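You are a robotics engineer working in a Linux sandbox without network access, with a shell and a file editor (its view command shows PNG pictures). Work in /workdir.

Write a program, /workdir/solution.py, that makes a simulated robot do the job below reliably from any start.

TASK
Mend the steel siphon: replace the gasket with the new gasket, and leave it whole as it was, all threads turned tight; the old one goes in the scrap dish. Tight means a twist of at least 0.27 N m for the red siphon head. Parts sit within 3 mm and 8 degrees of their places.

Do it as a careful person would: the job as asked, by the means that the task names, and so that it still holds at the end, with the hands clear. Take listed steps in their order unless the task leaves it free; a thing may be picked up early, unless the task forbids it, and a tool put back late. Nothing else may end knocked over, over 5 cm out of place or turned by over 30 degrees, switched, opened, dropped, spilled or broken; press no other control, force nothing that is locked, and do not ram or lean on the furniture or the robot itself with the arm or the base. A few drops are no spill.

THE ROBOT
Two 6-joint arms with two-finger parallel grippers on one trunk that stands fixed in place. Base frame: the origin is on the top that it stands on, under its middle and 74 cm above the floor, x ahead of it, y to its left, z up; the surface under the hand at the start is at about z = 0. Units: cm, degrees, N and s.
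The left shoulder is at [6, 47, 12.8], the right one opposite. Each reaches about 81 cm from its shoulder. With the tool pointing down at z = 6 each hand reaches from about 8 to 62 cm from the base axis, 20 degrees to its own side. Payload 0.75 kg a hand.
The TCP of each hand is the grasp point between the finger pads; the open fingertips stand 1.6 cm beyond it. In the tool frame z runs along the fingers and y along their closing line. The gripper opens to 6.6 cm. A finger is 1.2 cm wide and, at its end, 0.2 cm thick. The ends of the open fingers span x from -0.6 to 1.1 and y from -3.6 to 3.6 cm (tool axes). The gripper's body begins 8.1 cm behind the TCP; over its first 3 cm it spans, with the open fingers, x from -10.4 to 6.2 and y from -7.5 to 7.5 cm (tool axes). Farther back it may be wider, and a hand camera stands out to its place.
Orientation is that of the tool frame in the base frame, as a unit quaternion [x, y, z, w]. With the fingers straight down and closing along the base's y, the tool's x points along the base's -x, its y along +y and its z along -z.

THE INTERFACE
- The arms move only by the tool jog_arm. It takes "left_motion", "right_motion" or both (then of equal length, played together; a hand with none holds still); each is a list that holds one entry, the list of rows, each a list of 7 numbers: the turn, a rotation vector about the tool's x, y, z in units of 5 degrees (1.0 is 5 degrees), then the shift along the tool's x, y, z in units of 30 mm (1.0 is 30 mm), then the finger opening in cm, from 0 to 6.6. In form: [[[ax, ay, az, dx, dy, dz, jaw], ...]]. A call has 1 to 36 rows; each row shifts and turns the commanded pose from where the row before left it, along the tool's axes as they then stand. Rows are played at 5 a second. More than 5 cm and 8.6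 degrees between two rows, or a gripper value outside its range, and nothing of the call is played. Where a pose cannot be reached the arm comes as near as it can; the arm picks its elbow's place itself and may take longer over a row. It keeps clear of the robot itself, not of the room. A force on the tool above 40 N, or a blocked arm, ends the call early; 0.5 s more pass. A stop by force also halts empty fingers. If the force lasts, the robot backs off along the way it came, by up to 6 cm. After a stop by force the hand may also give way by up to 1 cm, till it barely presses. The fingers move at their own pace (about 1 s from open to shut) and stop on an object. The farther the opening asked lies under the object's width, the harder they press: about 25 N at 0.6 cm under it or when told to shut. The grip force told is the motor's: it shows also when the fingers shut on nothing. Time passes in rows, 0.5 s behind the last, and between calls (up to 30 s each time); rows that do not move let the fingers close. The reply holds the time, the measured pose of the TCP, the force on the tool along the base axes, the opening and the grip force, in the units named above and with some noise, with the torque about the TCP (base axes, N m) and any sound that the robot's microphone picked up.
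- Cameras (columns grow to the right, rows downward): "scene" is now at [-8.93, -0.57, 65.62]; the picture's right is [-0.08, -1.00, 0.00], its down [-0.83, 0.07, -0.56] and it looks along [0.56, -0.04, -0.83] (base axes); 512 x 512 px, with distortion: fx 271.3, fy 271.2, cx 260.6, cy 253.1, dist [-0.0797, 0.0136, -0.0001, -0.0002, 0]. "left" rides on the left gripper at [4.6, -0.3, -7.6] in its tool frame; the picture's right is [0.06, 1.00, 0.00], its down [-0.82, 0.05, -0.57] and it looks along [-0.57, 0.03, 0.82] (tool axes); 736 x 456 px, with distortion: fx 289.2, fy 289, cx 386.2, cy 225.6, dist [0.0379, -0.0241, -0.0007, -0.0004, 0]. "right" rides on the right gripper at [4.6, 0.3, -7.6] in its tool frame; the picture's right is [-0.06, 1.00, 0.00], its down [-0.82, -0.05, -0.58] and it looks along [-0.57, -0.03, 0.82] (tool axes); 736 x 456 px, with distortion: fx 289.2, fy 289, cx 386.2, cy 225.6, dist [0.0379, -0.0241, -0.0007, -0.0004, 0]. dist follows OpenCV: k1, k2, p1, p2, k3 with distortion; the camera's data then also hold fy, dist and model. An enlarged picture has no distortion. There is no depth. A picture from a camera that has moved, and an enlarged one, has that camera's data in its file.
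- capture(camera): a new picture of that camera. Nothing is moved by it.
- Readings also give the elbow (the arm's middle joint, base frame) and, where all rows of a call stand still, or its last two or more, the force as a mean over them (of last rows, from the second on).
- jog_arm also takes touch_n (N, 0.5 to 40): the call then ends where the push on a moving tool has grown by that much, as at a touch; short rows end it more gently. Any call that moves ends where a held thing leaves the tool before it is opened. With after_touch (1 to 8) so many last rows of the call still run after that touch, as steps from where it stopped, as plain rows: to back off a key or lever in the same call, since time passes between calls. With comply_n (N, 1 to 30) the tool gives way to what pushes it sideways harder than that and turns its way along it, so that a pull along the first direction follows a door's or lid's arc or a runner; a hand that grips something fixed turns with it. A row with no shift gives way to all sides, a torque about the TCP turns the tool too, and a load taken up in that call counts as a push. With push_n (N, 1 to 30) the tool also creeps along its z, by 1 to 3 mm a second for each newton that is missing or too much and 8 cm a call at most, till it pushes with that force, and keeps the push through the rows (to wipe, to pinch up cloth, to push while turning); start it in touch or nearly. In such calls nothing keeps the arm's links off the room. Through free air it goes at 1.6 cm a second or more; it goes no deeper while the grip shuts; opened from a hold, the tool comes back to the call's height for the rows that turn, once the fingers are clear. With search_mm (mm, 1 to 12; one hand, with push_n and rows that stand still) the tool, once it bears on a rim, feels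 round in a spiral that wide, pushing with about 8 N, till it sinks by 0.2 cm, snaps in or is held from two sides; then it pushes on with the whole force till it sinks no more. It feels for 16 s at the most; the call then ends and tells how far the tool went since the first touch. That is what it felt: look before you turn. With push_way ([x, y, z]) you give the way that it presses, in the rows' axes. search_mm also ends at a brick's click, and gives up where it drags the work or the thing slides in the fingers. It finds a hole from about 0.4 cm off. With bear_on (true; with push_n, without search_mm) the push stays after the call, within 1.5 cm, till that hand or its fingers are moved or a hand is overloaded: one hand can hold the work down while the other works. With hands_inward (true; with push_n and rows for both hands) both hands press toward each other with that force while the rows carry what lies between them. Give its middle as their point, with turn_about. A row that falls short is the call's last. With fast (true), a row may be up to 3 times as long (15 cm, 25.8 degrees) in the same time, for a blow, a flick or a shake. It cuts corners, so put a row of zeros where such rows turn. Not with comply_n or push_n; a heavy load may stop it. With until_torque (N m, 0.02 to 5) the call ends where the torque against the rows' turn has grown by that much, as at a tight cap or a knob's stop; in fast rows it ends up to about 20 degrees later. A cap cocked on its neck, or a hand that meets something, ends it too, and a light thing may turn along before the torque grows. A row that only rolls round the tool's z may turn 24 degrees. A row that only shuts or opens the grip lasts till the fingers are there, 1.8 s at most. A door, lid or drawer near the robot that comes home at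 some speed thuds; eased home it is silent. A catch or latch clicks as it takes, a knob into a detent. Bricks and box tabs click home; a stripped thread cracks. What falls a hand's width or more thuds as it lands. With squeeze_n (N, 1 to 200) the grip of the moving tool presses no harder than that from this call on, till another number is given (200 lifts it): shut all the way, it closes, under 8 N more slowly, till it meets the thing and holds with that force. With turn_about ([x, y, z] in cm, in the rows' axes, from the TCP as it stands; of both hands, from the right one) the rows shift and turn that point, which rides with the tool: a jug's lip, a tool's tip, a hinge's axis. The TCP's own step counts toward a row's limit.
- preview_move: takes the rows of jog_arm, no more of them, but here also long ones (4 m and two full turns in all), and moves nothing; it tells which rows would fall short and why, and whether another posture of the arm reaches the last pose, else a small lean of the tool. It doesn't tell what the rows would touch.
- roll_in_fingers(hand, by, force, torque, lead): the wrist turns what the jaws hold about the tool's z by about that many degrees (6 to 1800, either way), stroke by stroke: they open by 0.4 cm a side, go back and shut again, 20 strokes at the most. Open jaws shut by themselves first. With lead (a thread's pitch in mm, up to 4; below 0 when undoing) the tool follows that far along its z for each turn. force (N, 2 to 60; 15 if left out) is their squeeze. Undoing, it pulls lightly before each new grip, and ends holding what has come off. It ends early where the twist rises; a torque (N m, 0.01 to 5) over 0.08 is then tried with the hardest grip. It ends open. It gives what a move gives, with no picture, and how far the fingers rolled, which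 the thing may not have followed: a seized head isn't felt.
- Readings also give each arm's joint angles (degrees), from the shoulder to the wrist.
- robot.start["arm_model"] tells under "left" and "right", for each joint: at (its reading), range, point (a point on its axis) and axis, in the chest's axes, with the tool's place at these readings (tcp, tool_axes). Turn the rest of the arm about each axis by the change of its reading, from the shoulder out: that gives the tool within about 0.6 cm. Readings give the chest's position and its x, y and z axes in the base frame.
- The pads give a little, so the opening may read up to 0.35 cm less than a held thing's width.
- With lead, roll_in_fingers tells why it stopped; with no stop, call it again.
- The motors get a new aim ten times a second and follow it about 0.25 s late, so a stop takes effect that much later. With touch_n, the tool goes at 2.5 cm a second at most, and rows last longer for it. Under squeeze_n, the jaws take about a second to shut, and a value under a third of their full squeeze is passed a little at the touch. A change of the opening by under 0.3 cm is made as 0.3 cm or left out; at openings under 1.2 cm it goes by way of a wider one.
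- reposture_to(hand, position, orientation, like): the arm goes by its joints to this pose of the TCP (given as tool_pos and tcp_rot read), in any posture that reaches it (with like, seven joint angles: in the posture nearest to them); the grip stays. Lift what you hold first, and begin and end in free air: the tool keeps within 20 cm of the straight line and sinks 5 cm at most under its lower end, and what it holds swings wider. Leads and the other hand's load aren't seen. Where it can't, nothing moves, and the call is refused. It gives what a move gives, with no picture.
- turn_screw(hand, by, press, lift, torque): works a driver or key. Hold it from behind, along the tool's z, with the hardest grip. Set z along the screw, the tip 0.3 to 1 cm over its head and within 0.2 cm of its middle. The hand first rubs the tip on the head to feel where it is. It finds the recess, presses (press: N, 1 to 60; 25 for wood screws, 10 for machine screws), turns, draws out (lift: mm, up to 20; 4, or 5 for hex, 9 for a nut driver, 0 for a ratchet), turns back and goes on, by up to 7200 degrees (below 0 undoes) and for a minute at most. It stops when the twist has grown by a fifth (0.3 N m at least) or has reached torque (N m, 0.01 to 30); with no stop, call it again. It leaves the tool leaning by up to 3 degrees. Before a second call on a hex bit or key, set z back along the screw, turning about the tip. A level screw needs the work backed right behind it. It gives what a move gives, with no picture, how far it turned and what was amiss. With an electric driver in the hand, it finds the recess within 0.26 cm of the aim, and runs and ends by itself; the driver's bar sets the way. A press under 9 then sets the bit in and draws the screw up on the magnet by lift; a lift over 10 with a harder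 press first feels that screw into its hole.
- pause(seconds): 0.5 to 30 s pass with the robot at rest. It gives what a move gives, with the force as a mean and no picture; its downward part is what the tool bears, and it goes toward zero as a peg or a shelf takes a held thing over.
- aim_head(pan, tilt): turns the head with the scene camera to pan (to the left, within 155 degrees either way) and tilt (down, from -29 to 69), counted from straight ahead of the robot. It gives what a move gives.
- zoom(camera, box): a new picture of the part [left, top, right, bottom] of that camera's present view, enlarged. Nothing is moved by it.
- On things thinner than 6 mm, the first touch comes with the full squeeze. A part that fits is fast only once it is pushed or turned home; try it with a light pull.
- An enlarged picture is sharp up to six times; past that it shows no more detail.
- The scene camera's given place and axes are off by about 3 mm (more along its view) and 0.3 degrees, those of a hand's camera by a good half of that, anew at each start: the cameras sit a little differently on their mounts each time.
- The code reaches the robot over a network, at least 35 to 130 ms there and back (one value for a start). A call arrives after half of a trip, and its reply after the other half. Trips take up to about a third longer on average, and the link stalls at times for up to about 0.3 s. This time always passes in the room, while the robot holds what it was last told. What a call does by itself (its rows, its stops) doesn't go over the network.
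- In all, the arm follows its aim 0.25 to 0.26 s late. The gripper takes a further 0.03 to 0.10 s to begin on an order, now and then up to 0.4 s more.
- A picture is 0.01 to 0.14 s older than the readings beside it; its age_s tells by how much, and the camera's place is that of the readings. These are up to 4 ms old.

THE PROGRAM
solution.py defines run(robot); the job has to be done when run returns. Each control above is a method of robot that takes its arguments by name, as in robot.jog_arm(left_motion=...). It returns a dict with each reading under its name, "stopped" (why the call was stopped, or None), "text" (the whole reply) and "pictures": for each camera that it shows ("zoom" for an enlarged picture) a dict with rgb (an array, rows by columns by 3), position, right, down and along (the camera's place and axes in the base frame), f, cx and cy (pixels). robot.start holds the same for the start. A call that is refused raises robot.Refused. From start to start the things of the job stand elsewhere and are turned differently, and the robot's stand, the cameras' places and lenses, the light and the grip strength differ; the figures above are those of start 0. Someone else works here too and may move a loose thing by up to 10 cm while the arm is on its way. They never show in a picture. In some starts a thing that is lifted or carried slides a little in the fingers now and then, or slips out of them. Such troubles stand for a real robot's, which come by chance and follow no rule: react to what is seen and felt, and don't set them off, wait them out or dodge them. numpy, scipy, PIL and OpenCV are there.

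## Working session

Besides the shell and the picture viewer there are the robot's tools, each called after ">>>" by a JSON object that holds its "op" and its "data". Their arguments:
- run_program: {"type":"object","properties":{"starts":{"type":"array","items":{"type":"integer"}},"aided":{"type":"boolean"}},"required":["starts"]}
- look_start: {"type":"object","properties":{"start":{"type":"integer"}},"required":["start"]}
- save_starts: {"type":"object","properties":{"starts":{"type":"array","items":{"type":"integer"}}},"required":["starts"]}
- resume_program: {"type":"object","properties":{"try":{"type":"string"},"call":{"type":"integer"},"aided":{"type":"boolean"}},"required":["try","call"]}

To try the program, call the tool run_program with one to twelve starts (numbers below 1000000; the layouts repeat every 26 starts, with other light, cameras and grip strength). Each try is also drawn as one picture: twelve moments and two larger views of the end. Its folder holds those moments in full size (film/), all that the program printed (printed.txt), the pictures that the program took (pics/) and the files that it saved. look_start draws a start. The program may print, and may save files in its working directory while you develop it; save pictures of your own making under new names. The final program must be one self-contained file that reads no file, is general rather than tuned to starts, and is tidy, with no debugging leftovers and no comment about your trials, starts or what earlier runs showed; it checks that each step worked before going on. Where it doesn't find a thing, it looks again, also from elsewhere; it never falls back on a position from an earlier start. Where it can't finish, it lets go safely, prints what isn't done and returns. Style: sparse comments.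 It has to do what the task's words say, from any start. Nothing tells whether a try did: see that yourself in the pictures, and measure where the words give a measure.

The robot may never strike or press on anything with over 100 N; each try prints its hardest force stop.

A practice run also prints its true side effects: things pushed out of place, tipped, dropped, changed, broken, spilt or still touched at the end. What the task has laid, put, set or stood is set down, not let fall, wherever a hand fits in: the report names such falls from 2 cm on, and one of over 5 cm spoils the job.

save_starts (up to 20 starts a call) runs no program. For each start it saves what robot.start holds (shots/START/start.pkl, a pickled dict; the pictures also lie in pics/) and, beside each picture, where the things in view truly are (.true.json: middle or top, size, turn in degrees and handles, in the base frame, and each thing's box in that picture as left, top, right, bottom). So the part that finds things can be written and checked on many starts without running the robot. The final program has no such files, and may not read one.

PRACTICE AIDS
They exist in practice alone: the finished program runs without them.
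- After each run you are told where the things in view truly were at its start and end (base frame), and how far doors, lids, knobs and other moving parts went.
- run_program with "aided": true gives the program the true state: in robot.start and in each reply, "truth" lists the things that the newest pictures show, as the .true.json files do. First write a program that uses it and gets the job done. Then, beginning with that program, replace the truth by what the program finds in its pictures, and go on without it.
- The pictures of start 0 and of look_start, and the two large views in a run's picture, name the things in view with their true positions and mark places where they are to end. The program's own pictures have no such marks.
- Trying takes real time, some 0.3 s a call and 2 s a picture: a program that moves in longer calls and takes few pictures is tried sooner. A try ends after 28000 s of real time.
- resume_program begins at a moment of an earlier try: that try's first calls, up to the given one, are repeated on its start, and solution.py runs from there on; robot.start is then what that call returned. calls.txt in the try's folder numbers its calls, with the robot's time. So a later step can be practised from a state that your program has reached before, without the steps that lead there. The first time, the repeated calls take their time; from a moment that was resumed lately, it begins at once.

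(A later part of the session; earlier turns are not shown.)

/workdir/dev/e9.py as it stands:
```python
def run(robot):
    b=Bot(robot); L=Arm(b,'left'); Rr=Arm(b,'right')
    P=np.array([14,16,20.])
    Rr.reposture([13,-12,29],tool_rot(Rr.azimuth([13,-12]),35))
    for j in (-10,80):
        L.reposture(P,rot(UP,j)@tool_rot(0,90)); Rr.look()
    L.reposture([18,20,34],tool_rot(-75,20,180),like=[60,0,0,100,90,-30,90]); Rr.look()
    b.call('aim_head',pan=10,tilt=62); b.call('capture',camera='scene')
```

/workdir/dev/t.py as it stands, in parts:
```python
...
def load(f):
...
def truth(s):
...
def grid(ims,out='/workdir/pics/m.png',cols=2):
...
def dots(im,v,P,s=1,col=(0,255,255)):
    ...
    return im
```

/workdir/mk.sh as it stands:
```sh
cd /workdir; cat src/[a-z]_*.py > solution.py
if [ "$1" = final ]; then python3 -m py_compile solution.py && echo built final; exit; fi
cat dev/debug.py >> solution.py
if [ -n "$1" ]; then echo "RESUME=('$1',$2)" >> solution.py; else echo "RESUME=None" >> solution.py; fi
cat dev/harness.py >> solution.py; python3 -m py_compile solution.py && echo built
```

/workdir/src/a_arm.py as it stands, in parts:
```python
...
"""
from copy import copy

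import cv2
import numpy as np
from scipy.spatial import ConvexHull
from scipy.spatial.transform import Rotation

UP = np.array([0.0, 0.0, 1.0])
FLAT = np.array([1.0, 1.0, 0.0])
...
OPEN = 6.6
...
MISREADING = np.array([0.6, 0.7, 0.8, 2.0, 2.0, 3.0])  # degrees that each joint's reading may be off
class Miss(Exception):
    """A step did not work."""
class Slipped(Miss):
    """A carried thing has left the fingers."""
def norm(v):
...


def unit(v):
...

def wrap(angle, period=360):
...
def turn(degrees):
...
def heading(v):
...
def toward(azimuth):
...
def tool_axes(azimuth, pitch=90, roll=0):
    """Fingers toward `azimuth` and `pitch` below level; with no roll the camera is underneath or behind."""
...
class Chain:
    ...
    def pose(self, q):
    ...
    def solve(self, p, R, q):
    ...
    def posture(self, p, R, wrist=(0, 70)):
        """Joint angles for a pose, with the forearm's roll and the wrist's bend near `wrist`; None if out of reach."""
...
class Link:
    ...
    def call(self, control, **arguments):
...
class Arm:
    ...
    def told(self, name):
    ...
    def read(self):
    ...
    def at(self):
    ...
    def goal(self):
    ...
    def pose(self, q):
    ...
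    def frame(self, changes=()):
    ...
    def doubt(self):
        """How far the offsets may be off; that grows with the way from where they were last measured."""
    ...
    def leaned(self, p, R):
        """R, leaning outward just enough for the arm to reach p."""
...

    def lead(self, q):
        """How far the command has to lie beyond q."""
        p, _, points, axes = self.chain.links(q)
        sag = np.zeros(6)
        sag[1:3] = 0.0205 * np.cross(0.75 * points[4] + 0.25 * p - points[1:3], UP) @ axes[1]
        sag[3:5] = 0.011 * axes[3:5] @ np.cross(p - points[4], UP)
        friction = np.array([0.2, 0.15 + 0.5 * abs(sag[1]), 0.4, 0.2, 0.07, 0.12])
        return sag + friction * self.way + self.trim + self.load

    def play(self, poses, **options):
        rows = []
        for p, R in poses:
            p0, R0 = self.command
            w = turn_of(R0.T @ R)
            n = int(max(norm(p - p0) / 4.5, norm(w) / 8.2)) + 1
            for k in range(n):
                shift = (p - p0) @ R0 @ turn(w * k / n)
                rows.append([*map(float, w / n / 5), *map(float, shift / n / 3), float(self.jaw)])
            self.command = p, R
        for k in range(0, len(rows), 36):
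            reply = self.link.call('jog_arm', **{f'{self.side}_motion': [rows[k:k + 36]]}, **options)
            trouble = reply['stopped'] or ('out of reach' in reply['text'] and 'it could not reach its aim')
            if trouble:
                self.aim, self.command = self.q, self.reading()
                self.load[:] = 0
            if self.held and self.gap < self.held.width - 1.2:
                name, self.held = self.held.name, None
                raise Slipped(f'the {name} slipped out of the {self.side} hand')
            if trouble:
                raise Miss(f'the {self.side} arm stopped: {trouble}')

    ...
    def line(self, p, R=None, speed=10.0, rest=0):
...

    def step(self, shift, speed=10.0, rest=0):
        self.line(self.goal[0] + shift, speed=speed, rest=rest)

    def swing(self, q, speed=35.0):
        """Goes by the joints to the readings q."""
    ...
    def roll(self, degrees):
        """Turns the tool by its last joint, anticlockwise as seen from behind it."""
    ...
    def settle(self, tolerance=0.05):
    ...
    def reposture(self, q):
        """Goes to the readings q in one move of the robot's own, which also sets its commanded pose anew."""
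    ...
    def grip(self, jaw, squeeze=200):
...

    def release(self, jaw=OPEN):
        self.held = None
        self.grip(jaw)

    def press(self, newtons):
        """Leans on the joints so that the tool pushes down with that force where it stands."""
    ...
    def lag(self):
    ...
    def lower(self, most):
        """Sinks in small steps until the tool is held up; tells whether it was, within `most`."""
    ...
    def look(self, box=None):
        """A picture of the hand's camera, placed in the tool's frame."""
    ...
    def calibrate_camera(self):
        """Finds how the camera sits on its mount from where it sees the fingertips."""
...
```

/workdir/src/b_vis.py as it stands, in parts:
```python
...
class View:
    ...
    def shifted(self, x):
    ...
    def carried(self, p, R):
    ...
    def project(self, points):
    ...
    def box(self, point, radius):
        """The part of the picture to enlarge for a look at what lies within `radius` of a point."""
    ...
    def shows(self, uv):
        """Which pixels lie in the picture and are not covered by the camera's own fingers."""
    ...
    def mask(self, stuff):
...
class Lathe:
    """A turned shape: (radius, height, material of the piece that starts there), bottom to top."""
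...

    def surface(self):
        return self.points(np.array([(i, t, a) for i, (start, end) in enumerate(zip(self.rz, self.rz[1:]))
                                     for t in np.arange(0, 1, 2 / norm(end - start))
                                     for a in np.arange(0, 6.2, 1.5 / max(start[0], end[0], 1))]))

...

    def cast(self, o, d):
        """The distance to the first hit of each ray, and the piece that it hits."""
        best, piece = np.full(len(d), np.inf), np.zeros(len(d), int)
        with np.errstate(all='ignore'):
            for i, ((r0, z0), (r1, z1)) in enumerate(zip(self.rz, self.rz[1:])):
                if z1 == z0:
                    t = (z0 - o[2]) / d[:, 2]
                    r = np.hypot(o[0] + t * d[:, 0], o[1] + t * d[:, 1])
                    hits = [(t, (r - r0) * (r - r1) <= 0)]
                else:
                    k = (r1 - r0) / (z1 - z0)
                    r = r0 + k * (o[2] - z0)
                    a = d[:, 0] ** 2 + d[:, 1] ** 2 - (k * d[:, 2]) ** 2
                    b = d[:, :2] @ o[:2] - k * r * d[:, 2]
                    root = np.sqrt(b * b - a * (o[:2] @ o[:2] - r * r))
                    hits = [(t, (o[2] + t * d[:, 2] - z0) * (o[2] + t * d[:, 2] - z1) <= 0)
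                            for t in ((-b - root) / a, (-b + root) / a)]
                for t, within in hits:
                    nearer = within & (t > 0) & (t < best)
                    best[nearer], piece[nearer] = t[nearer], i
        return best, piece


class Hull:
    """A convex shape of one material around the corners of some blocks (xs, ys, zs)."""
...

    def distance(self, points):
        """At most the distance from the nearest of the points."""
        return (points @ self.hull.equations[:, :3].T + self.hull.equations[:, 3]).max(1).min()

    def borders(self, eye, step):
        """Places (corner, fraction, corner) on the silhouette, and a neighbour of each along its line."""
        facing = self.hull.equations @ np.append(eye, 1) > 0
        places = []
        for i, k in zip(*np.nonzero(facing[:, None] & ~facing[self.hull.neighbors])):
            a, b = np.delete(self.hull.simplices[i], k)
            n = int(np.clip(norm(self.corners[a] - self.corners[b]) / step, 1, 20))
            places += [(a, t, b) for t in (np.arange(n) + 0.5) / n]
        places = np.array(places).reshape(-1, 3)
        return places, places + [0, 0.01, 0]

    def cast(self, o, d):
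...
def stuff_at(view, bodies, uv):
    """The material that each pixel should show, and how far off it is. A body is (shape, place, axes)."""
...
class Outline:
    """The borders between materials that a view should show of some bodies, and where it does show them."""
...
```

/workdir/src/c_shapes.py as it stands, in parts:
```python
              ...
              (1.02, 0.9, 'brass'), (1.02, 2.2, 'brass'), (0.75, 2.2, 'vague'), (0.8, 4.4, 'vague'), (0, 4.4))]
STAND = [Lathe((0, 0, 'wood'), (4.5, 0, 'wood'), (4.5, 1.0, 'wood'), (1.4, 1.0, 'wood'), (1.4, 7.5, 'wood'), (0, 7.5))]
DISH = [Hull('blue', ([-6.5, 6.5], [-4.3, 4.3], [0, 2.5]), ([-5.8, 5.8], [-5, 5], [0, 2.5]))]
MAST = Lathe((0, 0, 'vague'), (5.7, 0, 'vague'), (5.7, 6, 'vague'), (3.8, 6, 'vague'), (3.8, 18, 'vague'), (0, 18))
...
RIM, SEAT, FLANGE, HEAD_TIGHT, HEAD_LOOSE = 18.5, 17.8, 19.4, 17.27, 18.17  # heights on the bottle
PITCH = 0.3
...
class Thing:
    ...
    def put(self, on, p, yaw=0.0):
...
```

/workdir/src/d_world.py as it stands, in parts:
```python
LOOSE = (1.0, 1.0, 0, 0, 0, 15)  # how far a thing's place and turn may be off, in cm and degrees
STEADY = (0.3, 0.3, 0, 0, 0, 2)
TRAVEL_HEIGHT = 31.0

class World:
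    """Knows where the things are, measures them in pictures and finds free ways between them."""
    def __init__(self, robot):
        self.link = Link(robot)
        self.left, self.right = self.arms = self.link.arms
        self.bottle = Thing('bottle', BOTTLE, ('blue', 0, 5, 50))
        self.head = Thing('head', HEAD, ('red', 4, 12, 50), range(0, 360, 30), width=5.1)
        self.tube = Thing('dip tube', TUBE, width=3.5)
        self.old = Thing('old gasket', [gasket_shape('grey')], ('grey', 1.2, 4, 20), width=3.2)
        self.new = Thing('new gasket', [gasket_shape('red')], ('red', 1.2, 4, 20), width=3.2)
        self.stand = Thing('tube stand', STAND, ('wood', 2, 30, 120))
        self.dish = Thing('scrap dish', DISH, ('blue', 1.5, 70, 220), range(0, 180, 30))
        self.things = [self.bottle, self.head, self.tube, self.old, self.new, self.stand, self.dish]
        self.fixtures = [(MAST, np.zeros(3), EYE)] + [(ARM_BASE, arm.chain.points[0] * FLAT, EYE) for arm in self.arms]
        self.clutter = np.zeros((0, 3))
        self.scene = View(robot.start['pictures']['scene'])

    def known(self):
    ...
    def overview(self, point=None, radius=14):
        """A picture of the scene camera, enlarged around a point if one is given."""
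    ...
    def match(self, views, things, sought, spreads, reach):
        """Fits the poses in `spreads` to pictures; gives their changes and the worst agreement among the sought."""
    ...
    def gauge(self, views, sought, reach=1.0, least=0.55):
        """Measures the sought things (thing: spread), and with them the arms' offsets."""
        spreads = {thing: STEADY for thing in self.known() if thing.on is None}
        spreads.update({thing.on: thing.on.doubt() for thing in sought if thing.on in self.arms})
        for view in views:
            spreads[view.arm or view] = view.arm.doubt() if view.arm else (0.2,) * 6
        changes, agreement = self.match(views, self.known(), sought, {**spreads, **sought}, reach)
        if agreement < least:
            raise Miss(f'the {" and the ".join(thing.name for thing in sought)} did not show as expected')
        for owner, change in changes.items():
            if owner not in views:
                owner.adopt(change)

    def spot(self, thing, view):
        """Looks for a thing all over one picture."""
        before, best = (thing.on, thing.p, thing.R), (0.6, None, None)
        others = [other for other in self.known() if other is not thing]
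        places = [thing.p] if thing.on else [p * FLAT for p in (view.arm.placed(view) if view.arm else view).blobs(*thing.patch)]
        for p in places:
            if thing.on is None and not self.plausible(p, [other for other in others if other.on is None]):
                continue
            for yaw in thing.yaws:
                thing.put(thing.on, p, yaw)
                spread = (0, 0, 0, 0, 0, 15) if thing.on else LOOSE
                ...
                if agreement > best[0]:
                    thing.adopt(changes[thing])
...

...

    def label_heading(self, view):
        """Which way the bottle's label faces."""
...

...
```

```bash
cd /workdir && python3 - <<'E'
s=open('src/c_shapes.py').read()
s=s.replace("STAND = [Lathe((0, 0, 'wood'), (4.5, 0, 'wood'), (4.5, 1.0, 'wood'), (1.4, 1.0, 'wood'), (1.4, 7.5, 'wood'), (0, 7.5))]","STAND = [Lathe((0, 0, 'wood'), (4.45, 0, 'wood'), (4.45, 1.2, 'wood'), (1.5, 1.2, 'wood'), (1.5, 7.5, 'wood'), (0, 7.5))]")
s=s.replace("DISH = [Hull('blue', ([-6.5, 6.5], [-4.3, 4.3], [0, 2.5]), ([-5.8, 5.8], [-5, 5], [0, 2.5]))]","""DISH = [Hull('blue', ([-6.5, 6.5], [-4.1, 4.1], [2.5]), ([-5.6, 5.6], [-5, 5], [2.5]),
             ([-6.25, 6.25], [-3.85, 3.85], [0]), ([-5.35, 5.35], [-4.75, 4.75], [0]))]""")
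open('src/c_shapes.py','w').write(s)

s=open('src/b_vis.py').read()
a=s.index("    def surface(self):\n        pairs"); b=s.index("    def distance(self")
s=s[:a]+'''    def edges(self, between, step):
        """Places (corner, fraction, corner) along the edges between a face and those of its neighbours that are marked."""
        places = []
        for i, k in zip(*np.nonzero(between)):
            a, b = np.delete(self.hull.simplices[i], k)
            n = int(np.clip(norm(self.corners[a] - self.corners[b]) / step, 1, 20))
            places += [(a, t, b) for t in (np.arange(n) + 0.5) / n]
        return np.array(places).reshape(-1, 3)

    def surface(self):
        normals = self.hull.equations[:, :3] @ [1, 2.3, 4.9]
        return np.vstack([self.corners, self.points(self.edges(normals[:, None] > normals[self.hull.neighbors] + 1e-6, 1.5))])

'''+s[b:]
a=s.index('        """Places (corner, fraction, corner) on the silhouette'); b=s.index("    def cast(self, o, d):\n        slope")
s=s[:a]+'''        """Places on the silhouette, and a neighbour of each along its line."""
        facing = self.hull.equations @ np.append(eye, 1) > 0
        places = self.edges(facing[:, None] & ~facing[self.hull.neighbors], step)
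        return places, places + [0, 0.01, 0]

'''+s[b:]
open('src/b_vis.py','w').write(s)

s=open('src/a_arm.py').read()
s=s.replace("from scipy.spatial import ConvexHull\n","from scipy.spatial import ConvexHull, KDTree\n")
s=s.replace('''    def lead(self, q):''','''    def raised(self, q, height):
        """The true joint angles that hold the tool at least that high over where q has it."""
        p, R = self.chain.pose(q)
        p = p + UP * max(height - p[2], 0)
        return self.chain.solve(p, self.leaned(p, R), q)

    def backed(self, q, distance):
        p, R = self.chain.pose(q)
        p = p - distance * R[:, 2]
        return self.chain.solve(p, self.leaned(p, R), q)

    def carrying(self, p, yaw):
        """The tool's pose that has the held thing upright at p, or as nearly upright as the arm's reach allows."""
        R = turn(UP * yaw) @ self.held.R.T
        R = self.leaned(p - R @ self.held.p, R)
        return p - R @ self.held.p, R

    def lead(self, q):''')
s=s.replace('''    def step(self, shift''','''    def back(self, distance, speed=8.0):
        self.line(*self.chain.pose(self.backed(self.aim + self.offsets, distance)), speed=speed)

    def step(self, shift''')
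s=s.replace('''    def release(self, jaw=OPEN):
        self.held = None
        self.grip(jaw)
''','''    def hold(self, thing):
        """Notes that a thing is now between the fingers, which have centred it."""
        (p, R), (origin, axes) = thing.frame(), self.frame()
        if thing.yaws == (0,):
            R = turn(UP * (heading(axes[:, 1]) - 90))
        thing.on, thing.p, thing.R = self, (p - origin) @ axes * [1, 0, 1], axes.T @ R
        self.held = thing

    def release(self, jaw=OPEN):
        self.held = None
        self.grip(jaw)
''')
s=s.replace('''                name, self.held = self.held.name, None
                raise Slipped(f'the {name} slipped out of the {self.side} hand')''','''                lost, self.held = self.held, None
                lost.on = lost.p = None
                raise Slipped(f'the {lost.name} slipped out of the {self.side} hand')''')
open('src/a_arm.py','w').write(s)

s=open('src/d_world.py').read()
s=s.replace("best = (thing.on, thing.p, thing.R), (0.6, None, None)","best = (thing.on, thing.p, thing.R), (0.7, None, None)")
s=s.replace("self.clutter = np.zeros((0, 3))","self.clutter = self.bare = np.zeros((0, 3))")
a=s.index("    def label_heading")
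s=s[:a]+'''    def viewpoints(self):
        yield self.overview()
        idle = [arm for arm in self.arms if not arm.held]
        for arm in idle:
            self.rest(arm)
        yield self.overview()
        if self.bottle.p is not None:
            yield self.overview(self.bottle.p, 25)
        for arm in idle:
            inward = -np.sign(arm.chain.shoulder[1])
            for distance, azimuth in ((42, 45), (42, 75), (26, 75), (26, 30)):
                p = arm.chain.shoulder * FLAT + distance * toward(inward * azimuth) + UP * TRAVEL_HEIGHT
                with suppress(Miss):
                    self.travel(arm, self.plan(arm, [(p, tool_axes(inward * azimuth))]))
                    yield arm.look()
            self.rest(arm)

    def find(self, thing):
        """Looks for a thing with the scene camera, and then from above with the hands' cameras."""
        for view in self.viewpoints():
            if self.spot(thing, view):
                if view.arm:
                    self.rest(view.arm)
                return
        raise Miss(f'the {thing.name} was not found')

    def look_round(self):
        """Notes what has been moved on the table; gives the things that were seen."""
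        view, seen = self.overview(), []
        for thing in self.known():
            if thing.on is None:
                agreement = self.match([view], self.known(), [thing], {thing: STEADY, view: SCENE}, 0)[1]
                if agreement > 0.7 or self.spot(thing, view):
                    seen.append(thing)
        return seen

    def label_heading(self):
        """Which way the bottle's label faces."""
        view = self.overview(self.bottle.p + UP * 8)
        changes, _ = self.match([view], self.known(), [self.bottle], {view: (0.4,) * 6}, 1.5)
        view = view.shifted(changes[view])
        angles = heading(view.p - self.bottle.p) + np.arange(-80, 81)
        points = [[self.bottle.p + 5.22 * toward(angle) + UP * z for z in np.arange(5, 10, 0.25)] for angle in angles]
        u, v = np.clip(view.project(points).round().astype(int), 0, view.size - 1).T
        blue = angles[view.mask('blue')[v, u].mean(0) > 0.3]
        if len(blue) < 30:
            raise Miss("the bottle's label did not show")
        return (blue.min() + blue.max()) / 2

    def map_table(self, view):
        """Notes where the table is seen to be bare, and where something stands that is not among the known things."""
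        light, block = view.smooth.mean(2), lambda size: np.ones((size, size), np.uint8)
        dark = (view.smooth / view.table).max(2) < 0.5
        robot = cv2.dilate(cv2.morphologyEx(dark.astype(np.uint8), cv2.MORPH_OPEN, block(7)), block(17)) > 0
        busy = cv2.dilate((cv2.erode(light, block(5)) < 0.72 * cv2.dilate(light, block(5))).astype(np.uint8), block(5)) > 0
        cells = np.mgrid[-12:66:1.5, -60:60:1.5, 0:1].reshape(3, -1).T
        uv = view.project(cells)
        bodies = [body for thing in self.known() for body in thing.bodies()]
        near = np.vstack([np.zeros(2)] + [size * toward(angle)[:2] for size in (5, 9) for angle in range(0, 360, 45)])
        u, v = np.clip(uv.round().astype(int), 0, view.size - 1).T
        unseen = robot[v, u] | ~view.shows(uv) | np.any([stuff_at(view, bodies, uv + d)[0] != '' for d in near], axis=0)
        self.clutter, self.bare = cells[busy[v, u] & ~unseen], cells[~busy[v, u] & ~unseen]

    def obstacles(self, arm, ignored=()):
        """Points on everything that an arm has to keep clear of."""
        other = self.right if arm is self.left else self.left
        bodies = self.fixtures + other.bodies(other.q + other.offsets, other.gap)
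        bodies += [body for thing in self.known() if thing not in ignored and thing.on is not arm for body in thing.bodies()]
        return np.vstack([surface(bodies)] + [self.clutter + UP * z for z in (2, 8, 14, 20, 26)])

    @staticmethod
    def clearance(arm, q, gap, points):
        bodies = arm.bodies(q, gap)[:-1]
        over_table = min((shape.corners @ axes.T + p)[:, 2].min() for shape, p, axes in bodies[2:])
        points = points[np.linalg.norm(points - bodies[0][1], axis=1) < 45]
        return min(over_table + 0.5, *(shape.distance((points - p) @ axes) for shape, p, axes in bodies))

    def plan(self, arm, poses, ignored=(), gap=OPEN, watched=None):
        """The true joint angles for the best of some poses: roomy, upright, and leaving a point in the scene camera's view."""
        points, ranked, best = self.obstacles(arm, ignored), [], (-np.inf, None)
        for p, R in poses:
            q = arm.chain.posture(p, R)
            if q is None or q[4] < 15 or abs(q[5]) > 135:
                continue
            cost = abs(q[5]) / 120 + abs(q[3]) / 60 + 5 * np.sqrt(max(1 + R[2, 2], 0))
            if watched is not None:
                uv = self.scene.project([watched + 2 * toward(angle) + UP * z for angle in range(0, 360, 60) for z in (-2, 0, 2)])
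                cost += 4 * np.mean(stuff_at(self.scene, arm.bodies(arm.backed(q, 2), gap), uv)[0] != '')
            ranked.append((min(self.clearance(arm, q, gap, points), 3.5) - cost, cost, q))
        for score, cost, q in sorted(ranked, key=lambda entry: -entry[0]):
            if score <= best[0]:
                break
            above = arm.backed(q, 6)
            way = [q, arm.backed(q, 3)] + [arm.raised(above, z) for z in np.linspace(0, TRAVEL_HEIGHT, 8)]
            room = min(self.clearance(arm, step, gap, points) for step in way)
            if room > 0.6 and min(room, 3.5) - cost > best[0]:
                best = min(room, 3.5) - cost, q
        if best[1] is None:
            raise Miss(f'the {arm.side} hand has no free way to its goal')
        return best[1]

    def free_places(self, arm, takers, room):
        """Bare places on the table, those with most room and in easy reach of the takers first."""
        cells = self.bare
        free = KDTree(self.obstacles(arm)[:, :2][self.obstacles(arm)[:, 2] < 19]).query(cells[:, :2])[0]
        score = np.minimum(free, room)
        for taker in takers:
            distance = np.linalg.norm((cells - taker.chain.shoulder) * FLAT, axis=1)
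            easy = 42 if len(takers) == 1 else 52
            score -= (0.4 if taker is arm else 0.2) * np.maximum(distance - easy, 0) + 0.4 * np.maximum(28 - distance, 0)
        score -= 0.02 * np.linalg.norm(cells - self.bottle.p, axis=1) + 100 * (free < 0.55 * room)
        for _ in range(12):
            if score.max() < -50:
                break
            place = cells[np.argmax(score)]
            yield place
            score[np.linalg.norm(cells - place, axis=1) < 3.5] = -100

    def travel(self, arm, q):
        """Goes up, over everything and down to the true joint angles q."""
        start, end = arm.raised(arm.aim + arm.offsets, TRAVEL_HEIGHT), arm.raised(q, TRAVEL_HEIGHT)
        arm.line(*arm.chain.pose(start))
        if start[4] * end[4] < 0:
            arm.swing(self.folded(arm, start[4] < 0) - arm.offsets)
            arm.reposture(self.folded(arm, end[4] < 0) - arm.offsets)
        arm.swing(end - arm.offsets)
        arm.line(*arm.chain.pose(q))

    @staticmethod
    def folded(arm, level=False):
        """The arm's place of rest ahead of its shoulder, with the hand pointing down or level."""
        p = arm.chain.shoulder * FLAT + UP * 34
        if level:
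            return arm.chain.posture(p + 38 * toward(15), tool_axes(40, 15, 180), LEVEL_WRIST)
        return arm.chain.posture(p + 24 * toward(0), tool_axes(0))

    def rest(self, arm):
        q = self.folded(arm)
        if np.abs(q - arm.aim - arm.offsets).max() > 10:
            self.travel(arm, q)
'''
s=s.replace("else (0.2,) * 6","else SCENE")
s=s.replace("TRAVEL_HEIGHT = 31.0","SCENE = (0.2,) * 6\nTRAVEL_HEIGHT = 31.0\nLEVEL_WRIST = (-80, -35)  # forearm roll and wrist bend for a level hand with its camera on top")
open('src/d_world.py','w').write(s)
s=open('src/a_arm.py').read()
s=s.replace("from copy import copy\n","from contextlib import suppress\nfrom copy import copy\n")
open('src/a_arm.py','w').write(s)
E
cat > src/e_job.py <<'E'


PINCH = np.array([0.33, 0, 1.3])  # the place on the pads that takes a gasket's flange
CONE, SKIRT = 5.0, 2.8  # heights of the grips on the head, for turning and for carrying
THREAD = 1120  # degrees from tight to well free
TIGHT = 0.44  # N m beyond the drag of the free thread
ON_THREAD = (0, 0, 0.1, 0, 0, 10)
IN_NECK = (0.03, 0.03, 0.1, 0, 0, 0)
GASKET_IN_HAND = (0.25, 0.05, 0.25, 3, 5, 0)
TUBE_IN_HAND = (0.2, 0.05, 0.2, 0, 4, 2)
HEAD_IN_HAND = (0.2, 0.05, 0.3, 1, 3, 4)


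class Job(World):
    def __init__(self, robot):
        super().__init__(robot)
        self.undone, self.mark, self.drag = 0.0, None, []

    def steps(self):
        return [('finding the parts', self.survey), ('taking the head off', self.take_head_off),
                ('lifting the dip tube out', self.lift_tube), ('taking the old gasket out', self.take_old_gasket),
                ('fitting the new gasket', self.fit_new_gasket), ('putting the dip tube back', self.return_tube),
                ('putting the head on', self.put_head_on), ('tightening the head', self.tighten),
                ('putting the old gasket in the dish', self.scrap_old_gasket)]

    def survey(self):
        for arm in self.arms:
            arm.reposture(arm.q)
            arm.calibrate_camera()
        for arm in self.arms:
            self.rest(arm)
        self.link.call('aim_head', pan=8, tilt=60)
        self.head.put(self.bottle, UP * HEAD_TIGHT)
        view = self.overview()
        for thing in (self.bottle, self.head, self.dish, self.stand, self.new):
            if not self.spot(thing, view) and thing is not self.stand:
                self.find(thing)
        self.map_table(view)
        self.mark = self.head.yaw - self.label_heading()

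    # Taking and setting down

    def grasp_pose(self, thing, R):
        if thing is self.head:
            return thing.at + UP * SKIRT, R
        return thing.at + UP * (1.2 + 0.4 * norm(R[:2, 2])) - R @ PINCH, R

    def plan_grasp(self, arm, thing, ignored=()):
        if thing is self.head:
            turns = [tool_axes(thing.yaw + side) for side in (0, 180)]
        else:
            tilts = (0, 15, -15, 30, -30, 45) if thing.on is None else (0,)
            turns = [tool_axes(azimuth, 90 - tilt) for tilt in tilts for azimuth in range(0, 360, 15)]
        return self.plan(arm, [self.grasp_pose(thing, R) for R in turns], (thing, *ignored))

    def grasp(self, arm, thing, ignored=()):
        """Comes down on a thing, measuring it twice on the way, and shuts the fingers on it."""
        q = self.plan_grasp(arm, thing, ignored)
        R, planned = arm.chain.pose(q)[1], thing.at
        arm.grip(OPEN)
        self.travel(arm, arm.backed(q, 10 if thing is self.head else 6))
        for distance, reach in ((8, 3), (0, 1)) if thing is self.head else ((2.5, 3), (0, 1)):
            arm.settle(0.1)
            self.gauge([arm.look()], {thing: IN_NECK if thing.on else LOOSE}, reach)
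            if norm(thing.at - planned) > 2.5:
                raise Miss(f'the {thing.name} has been moved')
            if thing is self.head:
                R = tool_axes(thing.yaw + 180 * round((heading(-R[:, 0]) - thing.yaw) / 180))
            p, _ = self.grasp_pose(thing, R)
            arm.line(p - distance * R[:, 2], R, speed=5)
        arm.settle()
        self.shut(arm, thing, 200 if thing is self.head else 18)
        arm.hold(thing)
        if thing is not self.head:
            thing.squash = np.diag([1.04, (arm.gap + 0.1) / 3.7, 1])

    @staticmethod
    def shut(arm, thing, squeeze=200):
        arm.grip(0, squeeze)
        if not -0.6 < arm.gap - thing.width < 0.3:
            gap = arm.gap
            arm.release()
            arm.back(3)
            raise Miss(f'the fingers shut to {gap:.1f} cm, not on the {thing.name}')

    def pick(self, arm, thing):
        if arm.held is not thing:
            if thing not in self.look_round():
                self.find(thing)
            self.grasp(arm, thing)
            arm.back(6)

    def plan_carry(self, arm, place, yaws=range(0, 360, 15), **options):
        return self.plan(arm, [arm.carrying(place, yaw) for yaw in yaws], **options)

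    @staticmethod
    def yaw_at(arm, q):
        """How the held thing is turned at the true joint angles q."""
        return heading(arm.chain.pose(q)[1] @ arm.held.R[:, 0])

    def set_down(self, arm, place, q):
        thing, yaw = arm.held, self.yaw_at(arm, q)
        self.travel(arm, arm.backed(q, 6))
        arm.settle(0.1)
        self.gauge([arm.look(), self.overview(place)], {thing: HEAD_IN_HAND if thing is self.head else GASKET_IN_HAND}, least=0.4)
        arm.line(*arm.carrying(place + UP * 1.2, yaw), speed=5)
        if not arm.lower(3):
            raise Miss(f'the {thing.name} did not meet the table')
        thing.put(None, thing.at * FLAT + UP * place[2], thing.yaw)
        arm.release()
        arm.back(8)

    def park(self, arm, takers):
        """Sets the held thing down where the takers can get it again."""
        thing = arm.held
        self.look_round()
        for place in self.free_places(arm, takers, 13 if thing is self.head else 9):
            with suppress(Miss):
                q = self.plan_carry(arm, place)
                standing = copy(thing)
                standing.put(None, place)
                for taker in set(takers) - {arm}:
                    self.plan_grasp(taker, standing)
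                break
        else:
            raise Miss(f'there is no free place for the {thing.name}')
        self.set_down(arm, place, q)

    # The thread

    def seize_head(self, way, height):
        """Grips the head across its lever so that most is left to turn that way (1 undoes); gives how much that is."""
        arm, head = self.left, self.head
        head.p = UP * min(HEAD_TIGHT + PITCH * self.undone / 360, HEAD_LOOSE)
        azimuth = arm.azimuth(head.at)
        facing = azimuth + way * (wrap(way * (head.yaw - azimuth) + 35, 180) - 35)
        views = []
        for extra in (0,) if arm.doubt()[0] < 0.2 * MISREADING[0] else (150 * way, 0):
            p = head.at + UP * 11.5
            self.travel(arm, self.plan(arm, [(p, arm.leaned(p, tool_axes(facing + extra)))]))
            arm.settle(0.1)
            views.append(arm.look())
            self.gauge(views[-1:], {head: ON_THREAD}, 4 if extra else 1.5)
        if len(views) > 1:
            arm.gauged_at = None
            self.gauge(views, {head: ON_THREAD}, 0)
        self.undone += wrap(head.yaw - self.label_heading() - self.mark - self.undone)
        facing += wrap(head.yaw - facing, 180)
        for above in (8.5, height):
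            p = head.at + UP * above
            arm.line(p, arm.leaned(p, tool_axes(facing)), speed=6)
        arm.settle()
        self.shut(arm, head)
        return 100 - way * (facing - azimuth)

    def turn_head(self, degrees):
        self.left.roll(degrees)
        self.head.R = turn(UP * degrees) @ self.head.R
        self.undone += degrees

    def leave_head(self):
        self.left.press(0)
        self.left.release()
        self.left.back(6.5)

    def take_head_off(self):
        """The bottle stands loose, so the hand presses it on the table whenever it turns the head."""
        arm, head = self.left, self.head
        self.look_round()
        if head.on is self.bottle:
            for _ in range(12):
                if self.undone > THREAD - 60:
                    break
                stroke = min(self.seize_head(1, CONE), THREAD - 45 - self.undone)
                arm.press(20 if self.undone < 40 else 14)
                self.turn_head(stroke)
                self.leave_head()
            stroke = min(self.seize_head(1, SKIRT), max(THREAD - self.undone, 45))
            arm.press(12)
            self.turn_head(stroke)
            arm.press(0)
            arm.step(UP * 1.2, speed=2, rest=2)
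            if arm.lag() < -0.4:
                arm.step(-UP * 1.2, speed=2)
                self.leave_head()
                raise Miss('the head is still on its thread')
            arm.step(UP * 1.3, speed=2)
            head.p = head.p + UP * 2.5
            arm.hold(head)
            self.tube.put(self.bottle, UP * FLANGE)
            self.old.put(self.bottle, UP * SEAT)
            arm.back(7, speed=4)
        if arm.held:
            self.park(arm, [arm])
        if head not in self.look_round():
            self.find(head)
        self.rest(arm)

    def put_head_on(self):
        arm, head = self.left, self.head
        self.pick(arm, head)
        self.watch()
        hover = self.bottle.p + UP * (FLANGE + 5.2)
        start = self.mark + self.label_heading() + THREAD
        ways = {'ignored': (self.bottle, self.tube, self.new), 'gap': arm.gap, 'watched': hover - 2 * UP}
        try:
            q = self.plan_carry(arm, hover, start + np.arange(0, 100, 10), **ways)
        except Miss:
            q = self.plan_carry(arm, hover, **ways)
        yaw = self.yaw_at(arm, q)
        self.travel(arm, arm.raised(q, FLANGE + 9))
        for height in (FLANGE + 5.2, FLANGE + 2.0, FLANGE + 1.3):
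            arm.settle()
            views = [arm.look(), self.closeup(self.right, hover - 2 * UP, 7), self.overview(hover - 2 * UP, 9)]
            self.gauge(views, {head: HEAD_IN_HAND, self.tube: IN_NECK}, 1.2, 0.45)
            arm.line(*arm.carrying(self.bottle.p + UP * height, yaw), speed=3)
        arm.settle()
        arm.line(*arm.carrying(self.bottle.p + UP * HEAD_LOOSE, yaw), speed=2, rest=2)
        if arm.lag() > 0.5:
            arm.back(7, speed=4)
            raise Miss('the head did not go over the dip tube')
        self.undone = THREAD + wrap(yaw - start - 140) + 140
        arm.held = None
        head.put(self.bottle, UP * HEAD_LOOSE, yaw)
        arm.press(10)
        self.turn_head(-100 - (arm.aim + arm.offsets)[5])
        self.leave_head()
        self.rest(self.right)

    def tighten(self):
        arm = self.left
        for _ in range(12):
            stroke = self.seize_head(-1, CONE)
            arm.press(20 if self.undone < stroke + 60 else 14)
            twist = 0.0
            while stroke > 0 and twist < TIGHT:
                degrees = 4 if twist > 0.12 else 15
                self.turn_head(-degrees)
                stroke -= degrees
                self.drag.append(arm.told('moment')[2])
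                twist = self.drag[-1] - np.median(self.drag)
            self.leave_head()
            if twist >= TIGHT:
                break
        else:
            raise Miss('the head did not come tight')
        if abs(self.undone) > 60:
            raise Miss('the head came tight at the wrong place')
        self.rest(arm)

    # The dip tube, with its valve and spring

    def closeup(self, arm, point, radius):
        return arm.look(arm.camera.carried(*arm.frame()).box(point, radius))

    def level_pose(self, short, height):
        """The right hand level, pointing at the bottle's axis from that far off."""
        R = tool_axes(self.right.azimuth(self.bottle.p) + 25, 15, 180)
        return self.bottle.p + UP * height - short * R[:, 2], R

    def go_level(self, p, R):
        q = self.right.chain.posture(p, R, LEVEL_WRIST)
        if q is None:
            raise Miss('the right hand cannot reach the bottle')
        self.travel(self.right, q)

    def watch(self):
        self.go_level(*self.level_pose(15, 23.5))

    def lift_tube(self):
        arm, tube = self.right, self.tube
        if arm.held is not tube:
            self.look_round()
            arm.grip(OPEN)
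            self.go_level(*self.level_pose(9, FLANGE + 1))
            for short, reach in ((4, 4), (0.5, 1)):
                arm.settle(0.1)
                self.gauge([arm.look()], {tube: IN_NECK}, reach)
                arm.line(*self.level_pose(short, FLANGE + 0.75), speed=4)
            arm.settle()
            self.shut(arm, tube)
            arm.hold(tube)
            for rise in (1.5, 14.7):
                arm.step(UP * rise, speed=4)
        self.gauge([arm.look(), self.overview(self.bottle.p + UP * 25)], {tube: TUBE_IN_HAND, self.old: IN_NECK}, least=0.4)
        arm.step(UP * 1.5)
        arm.swing(arm.aim - 40 * np.eye(6)[0], speed=15)

    def return_tube(self):
        arm, tube = self.right, self.tube
        self.rest(self.left)
        self.look_round()
        R = self.level_pose(0, 0)[1]
        yaw = heading(R @ tube.R[:, 0])
        top = self.bottle.p + UP * (FLANGE + 15)
        q = arm.chain.posture(*arm.carrying(top + UP * 2.5, yaw), LEVEL_WRIST)
        if q is None:
            raise Miss('the right hand cannot reach the bottle')
        arm.swing(q - arm.offsets, speed=15)
        for attempt in range(5):
            arm.settle()
            views = [arm.look(), self.overview(self.bottle.p + UP * 26, 12)]
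            self.gauge(views, {tube: TUBE_IN_HAND, self.new: IN_NECK}, 1.0 if attempt == 0 else 0, 0.45)
            p, R = tube.frame()
            if attempt and norm((p - 15 * R[:, 2] - self.new.at) * FLAT) < 0.1:
                break
            arm.line(*arm.carrying(self.bottle.p + UP * (FLANGE + 15.5), yaw), speed=3)
        for depth in (0.3, 1.0, 2.5):
            arm.line(*arm.carrying(self.bottle.p + UP * (FLANGE + 15 - depth), yaw), speed=2, rest=1)
            if arm.lag() > 0.4:
                arm.step(UP * (depth + 2), speed=3)
                raise Miss('the dip tube missed the hole')
        arm.line(*arm.carrying(self.bottle.p + UP * (FLANGE + 1), yaw), speed=4)
        arm.lower(1.6)
        tube.put(self.bottle, UP * FLANGE)
        arm.release()
        arm.back(6)
        self.gauge([arm.look()], {tube: (0.05, 0.05, 0.4, 0, 0, 0)})
        self.watch()

    # The gaskets

    def take_old_gasket(self):
        arm, old = self.left, self.old
        if old.on is self.bottle:
            self.look_round()
            self.grasp(arm, old, [self.bottle])
            start = arm.at[2]
            for _ in range(14):
                arm.step(UP * (0.35 + arm.lag()), speed=2)
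                for degrees in (15, -30, 15):
                    arm.roll(degrees)
                if arm.at[2] > start + 0.9:
                    break
            else:
                old.put(self.bottle, UP * SEAT)
                arm.release()
                raise Miss('the old gasket did not come out')
            arm.back(5)
        if arm.held:
            self.park(arm, self.arms)

    def fit_new_gasket(self):
        arm, new = self.left, self.new
        if new.on is not self.bottle:
            self.pick(arm, new)
            rim = self.bottle.p + UP * RIM
            q = self.plan_carry(arm, rim + UP, gap=arm.gap, watched=rim)
            yaw = self.yaw_at(arm, q)
            aside = -2.5 * unit((arm.chain.pose(q)[1] @ arm.camera.p + 0.01 * arm.chain.pose(q)[1][:, 0]) * FLAT)
            self.travel(arm, arm.chain.solve(*arm.carrying(rim + 2.5 * UP + aside, yaw), q))
            for reach, height in ((2.5, 0.7), (0, 0.3)):
                arm.settle()
                self.gauge([arm.look(), self.overview(rim - 7 * UP, 13)], {new: GASKET_IN_HAND, self.bottle: STEADY}, reach, 0.45)
                arm.line(*arm.carrying(self.bottle.p + UP * (RIM + height), yaw), speed=3)
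            arm.settle()
            arm.line(*arm.carrying(self.bottle.p + UP * (SEAT - 0.1), yaw), speed=1.5)
            for degrees in (8, -16, 8):
                arm.roll(degrees)
            new.put(self.bottle, UP * (SEAT + 0.2))
            arm.release()
            arm.back(4)
        self.seat(new)

    def seat(self, gasket):
        """Presses a gasket home with the fingertips."""
        arm = self.left
        R = arm.chain.pose(self.plan_grasp(arm, gasket, [self.bottle]))[1]
        top = lambda height: self.bottle.p + UP * (FLANGE + height) - R @ [0.3, 0, 1.67]
        self.travel(arm, arm.chain.posture(top(3), R))
        arm.settle(0.1)
        self.gauge([arm.look()], {gasket: (0.1, 0.1, 0.3, 3, 3, 0)})
        arm.grip(2.2)
        arm.line(top(0.9), R, speed=4)
        arm.settle()
        arm.line(top(0), R, speed=2)
        for newtons in (10, 18, 26):
            arm.press(newtons)
        arm.press(0)
        arm.back(3)
        arm.grip(OPEN)
        gasket.put(self.bottle, UP * SEAT)
        self.gauge([arm.look(), self.overview(self.bottle.p + UP * 11, 13)], {gasket: (0.03, 0.03, 0.3, 2, 2, 0)})
        if gasket.p[2] > SEAT + 0.3:
            raise Miss('the new gasket is not home')

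    def scrap_old_gasket(self):
        arm, old = self.right, self.old
        self.pick(arm, old)
        if self.dish not in self.look_round():
            self.find(self.dish)
        place = self.dish.p + UP * 0.4
        self.set_down(arm, place, self.plan_carry(arm, place, gap=5))
        self.rest(arm)


def run(robot):
    job = Job(robot)
    for name, step in job.steps():
        print('STEP', name)
        step()
E
cat > dev/debug.py <<'E'


import time as _time
np.set_printoptions(precision=2, suppress=True, linewidth=250)
_N = lambda w: len(w.link.robot.log)
_gauge, _plan, _shut, _turn = World.gauge, World.plan, Job.shut, Job.turn_head
_match = World.match
_last = {}


def _m(self, *a):
    r = _match(self, *a)
    _last['r'] = r
    return r


def _g(self, views, sought, *a, **k):
    ok = 'FAIL'
    try:
        _gauge(self, views, sought, *a, **k)
        ok = ''
    finally:
        ch, ag = _last['r']
        nm = lambda o: getattr(o, 'name', getattr(o, 'side', 'scene')).split()[0]
        print(_N(self), 'gauge', ok, round(float(ag), 2), *[f'{nm(o)}{c}' for o, c in ch.items() if o in sought or o in self.arms or o is self.bottle])
        ims = []
        for v in views:
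            placed = v.arm.placed(v) if v.arm else v.shifted(ch[v])
            bodies = [b for t in self.known() for b in t.bodies()] + [b for arm in self.arms if arm is not v.arm for b in arm.bodies(arm.q + arm.offsets, arm.gap)]
            im = np.ascontiguousarray(v.rgb).copy()
            for u in Outline(placed, bodies).uv:
                cv2.circle(im, (int(round(u[0] * 16)), int(round(u[1] * 16))), 14, (0, 255, 0), -1, shift=4)
            ims.append(cv2.resize(im, None, fx=456 / im.shape[0], fy=456 / im.shape[0]))
        cv2.imwrite(f'g{_N(self):04d}{ok}.jpg', np.hstack(ims)[..., ::-1])


def _p(self, arm, poses, *a, **k):
    t = _time.process_time()
    try:
        q = _plan(self, arm, poses, *a, **k)
    except Miss:
        print(_N(self), 'noplan', arm.side, poses[0][0])
        raise
    if len(poses) > 1:
        print(_N(self), 'plan', arm.side, arm.chain.pose(q)[0], q.round(), 'tilt', round(np.degrees(np.arccos(-arm.chain.pose(q)[1][2, 2] * .999999))), f'{_time.process_time() - t:.1f}s')
    return q


def _s(arm, thing, *a):
    e = arm.at - arm.goal[0]
    _shut(arm, thing, *a)
    print(len(arm.link.robot.log), 'shut', thing.name, arm.gap, 'err', e, arm.at - arm.goal[0])


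def _t(self, d):
    _turn(self, d)
    a = self.left
    if abs(d) > 16:
        print(_N(self), 'turn', round(d), 'undone', round(self.undone), 'M', a.told('moment'), 'err', a.at - a.goal[0])
    else:
        print(a.told('moment')[2], end=' ')


World.match, World.gauge, World.plan, Job.shut, Job.turn_head = _m, _g, _p, staticmethod(_s), _t
E
./mk.sh; cat > /tmp/t1.py <<'E'
exec(open('/workdir/dev/t.py').read())
class Rb: pass
ims=[]
for s in map(int,sys.argv[1:]):
    T=truth(s); r=Rb(); r.start=pickle.load(open(f'/workdir/shots/{s}/start.pkl','rb')); w=Job(r); v=w.scene; L,R=w.arms
    w.head.put(w.bottle,UP*HEAD_TIGHT)
    for th in (w.bottle,w.head,w.dish,w.stand,w.new):
        if not w.spot(th,v): th.put(None,np.array(T['new gasket']['centre'])*FLAT)
    w.map_table(v)
    for a in w.arms: a.q=a.aim=w.folded(a)
    out=[s]; t0=time.time()
    tilt=lambda a,q: round(np.degrees(np.arccos(-a.chain.pose(q)[1][2,2]*.99999)))
    def show(a,q,ign=()): return f'{a.chain.pose(q)[0].round()[:2]} t{tilt(a,q)} j{q[3:].round()} c{w.clearance(a,q,6.6,w.obstacles(a,ign)):.1f}'
    def park(th,takers):
        for k,place in enumerate(w.free_places(L,takers,13 if th is w.head else 9)):
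            with suppress(Miss):
                q=w.plan_carry(L,place); st=copy(th); st.put(None,place)
                o=f'{k}:'+show(L,q)
                for t in set(takers)-{L}: o+=' R '+show(t,w.plan_grasp(t,st))
                th.put(None,place,w.yaw_at(L,q)); return o
        return 'NONE'
    w.head.on,w.head.p,w.head.R=L,np.array([0,0,2.8]),tool_axes(0).T@turn(UP*180); L.held=w.head; w.tube.put(w.bottle,UP*FLANGE)
    out.append('H'+park(w.head,[L]))
    qa=R.chain.posture(*w.level_pose(0.5,38),LEVEL_WRIST); R.q=qa-40*np.eye(6)[0]; w.tube.p=None
    w.old.on,w.old.p,w.old.R=L,np.array([.33,0,2.5]),tool_axes(0).T; L.held=w.old
    out.append('O'+park(w.old,w.arms)); L.held=None
    try: out.append('N'+show(L,w.plan_grasp(L,w.new),[w.new]))
    except Miss: out.append('N NONE')
    print(*out,round(time.time()-t0))
    im=dots(cv2.resize(v.rgb,(400,400)),v,w.clutter,400/512)
    ims.append(dots(im,v,surface(w.head.bodies()+(w.old.bodies() if w.old.on is None else [])),400/512,(255,0,255)))
grid(ims[:12],f'/workdir/pics/m{sys.argv[1]}.png',cols=4)
E
python3 /tmp/t1.py $(seq 0 12) > /tmp/a & python3 /tmp/t1.py $(seq 13 25) > /tmp/b; wait; cat /tmp/a /tmp/b | sed 's/\. / /g;s/\.\]/]/g;s/  */ /g'
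```

```text
built
0 H0:[ 0 20] t0 j[-0 48 -3] c3.8 O0:[15 -5] t0 j[ -0 72 -25] c2.7 R [15 -5] t0 j[ -0 59 -132] c3.0 N[18 18] t0 j[ -0 49 -38] c2.6 1
1 H0:[-9 20] t0 j[-0 50 -1] c5.8 O0:[12 6] t0 j[ -0 57 -113] c1.8 R [12 6] t0 j[ -0 74 -81] c1.8 N[ 6 17] t0 j[ 0 48 15] c4.0 1
2 H0:[ 6 18] t0 j[ 0 49 15] c4.4 O0:[16 6] t0 j[ -0 58 -44] c2.5 R [16 6] t0 j[ -0 75 -86] c2.7 N[18 27] t0 j[-0 46 -1] c4.4 1
3 H0:[-10 17] t0 j[-0 52 -2] c4.8 O0:[15 -3] t0 j[ -0 70 -25] c2.9 R [15 -3] t0 j[ -0 61 -131] c3.2 N[ 5 20] t0 j[ 0 47 2] c3.6 1
4 H0:[ 0 20] t0 j[-0 48 -3] c3.8 O0:[15 -5] t0 j[ -0 72 -25] c3.2 R [15 -5] t0 j[ -0 59 -132] c3.0 N[30 18] t0 j[ 0 54 65] c1.3 1
5 H0:[-6 18] t0 j[ 0 50 7] c4.4 O0:[30 -2] t0 j[ 0 76 4] c3.5 R [30 -2] t0 j[ 0 70 107] c3.7 N[ 9 19] t0 j[ -0 48 -96] c2.9 1
6 H0:[ 7 18] t0 j[-0 49 -3] c3.8 O0:[-9 12] t0 j[ -0 54 -81] c3.5 R [-9 12] t15 j[-14 80 65] c2.3 N NONE 5
7 H0:[ 6 18] t0 j[ 0 48 15] c4.4 O0:[13 3] t0 j[ -0 61 -39] c1.7 R [14 3] t0 j[ 0 69 6] c1.4 N[21 22] t15 j[ 20 38 110] c2.5 1
8 H0:[10 17] t0 j[-0 49 -8] c3.8 O0:[-12 9] t0 j[ -0 58 -64] c3.7 R [-12 9] t0 j[ 0 91 3] c1.7 N[25 36] t0 j[ 0 46 0] c4.3 2
9 H0:[-1 20] t0 j[ 0 48 0] c3.5 O0:[16 3] t0 j[ -0 62 -43] c3.0 R [16 3] t15 j[-1 46 4] c2.8 N[14 20] t0 j[-0 47 -1] c4.9 1
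10 H0:[-4 20] t0 j[ 0 49 6] c4.5 O0:[14 7] t0 j[ 0 56 4] c2.6 R [13 8] t0 j[ -0 77 -83] c3.2 N[10 25] t0 j[ 0 46 5] c4.2 1
11 H0:[-1 20] t0 j[ 0 48 0] c3.5 O0:[15 4] t0 j[ -0 60 -42] c3.2 R [15 5] t0 j[ 0 72 20] c3.1 N[14 22] t0 j[-0 47 -3] c4.7 1
12 H0:[ 0 20] t0 j[-0 48 -3] c3.8 O0:[-12 9] t0 j[ -0 58 -64] c3.7 R [-12 9] t0 j[ 0 91 3] c1.7 N[19 16] t15 j[ 20 41 105] c1.6 1
13 H0:[ 0 20] t0 j[-0 48 -3] c3.8 O0:[13 6] t0 j[ -0 58 -40] c2.6 R [14 6] t0 j[ 0 74 22] c3.5 N[20 22] t0 j[ -0 48 -29] c3.3 2
14 H0:[ 0 20] t0 j[ 0 48 -3] c3.8 O0:[-12 9] t0 j[ -0 58 -64] c3.7 R [-12 9] t0 j[-0 91 3] c1.7 N[15 25] t0 j[ 0 46 37] c3.8 2
15 H0:[-4 20] t0 j[ 0 49 6] c4.5 O0:[15 -0] t0 j[ -0 65 -56] c2.9 R [15 0] t0 j[ -0 65 -11] c1.6 N[ 6 31] t0 j[ 0 47 14] c3.2 1
16 H0:[-4 20] t0 j[ 0 49 6] c4.5 O0:[15 1] t0 j[ -0 63 -56] c2.7 R [15 1] t15 j[ 4 45 -14] c2.6 N[11 17] t0 j[ -0 49 -84] c4.6 1
17 H0:[ 0 20] t0 j[-0 48 -3] c3.8 O0:[32 -0] t0 j[ 0 74 16] c3.4 R [32 -0] t0 j[ 0 74 106] c3.4 N[17 21] t15 j[ -19 35 -120] c2.1 1
18 H0:[-6 18] t0 j[ 0 50 7] c4.4 O0:[10 10] t0 j[-0 53 -7] c1.7 R [10 11] t0 j[-0 85 -5] c2.5 N[ 7 27] t0 j[ 0 46 -3] c4.0 2
19 H0:[ 6 18] t0 j[ 0 48 15] c4.4 O0:[15 4] t0 j[ -0 60 -12] c2.0 R [15 5] t0 j[ 0 72 5] c1.6 N[22 18] t0 j[ 0 50 46] c2.8 1
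20 H0:[-7 18] t0 j[-0 50 -5] c5.0 O0:[36 1] t0 j[-0 77 -3] c4.1 R [36 2] t0 j[ 0 83 -2] c3.6 N[ 7 23] t0 j[-0 46 -2] c3.9 2
21 H0:[12 18] t0 j[ -0 49 -12] c4.6 O0:[15 -5] t0 j[ -0 72 -25] c3.2 R [15 -5] t0 j[ -0 59 -132] c3.0 N[21 39] t0 j[-0 47 -1] c4.3 1
22 H0:[ 9 17] t0 j[-0 49 -6] c3.7 O0:[13 -2] t0 j[ -0 67 -68] c2.0 R [14 -1] t0 j[ 0 63 6] c1.2 N[25 16] t15 j[-7 34 21] c1.3 1
23 H0:[-10 17] t0 j[ 0 52 -2] c4.8 O0:[ 6 13] t0 j[ -0 51 -60] c2.6 R [ 6 13] t15 j[ 0 62 -0] c1.3 N[-0 27] t0 j[ 0 46 3] c4.2 2
24 H0:[ 0 20] t0 j[ 0 48 -3] c3.8 O0:[15 -5] t0 j[ -0 72 -25] c3.2 R [15 -5] t0 j[ -0 59 -132] c3.0 N[15 28] t0 j[ 0 46 35] c3.4 1
25 H0:[-7 18] t0 j[-0 50 -5] c5.0 O0:[18 -5] t0 j[ -0 73 -28] c3.5 R [18 -5] t0 j[ 0 60 134] c3.0 N[ 8 17] t0 j[ -0 48 -123] c3.5 1
```

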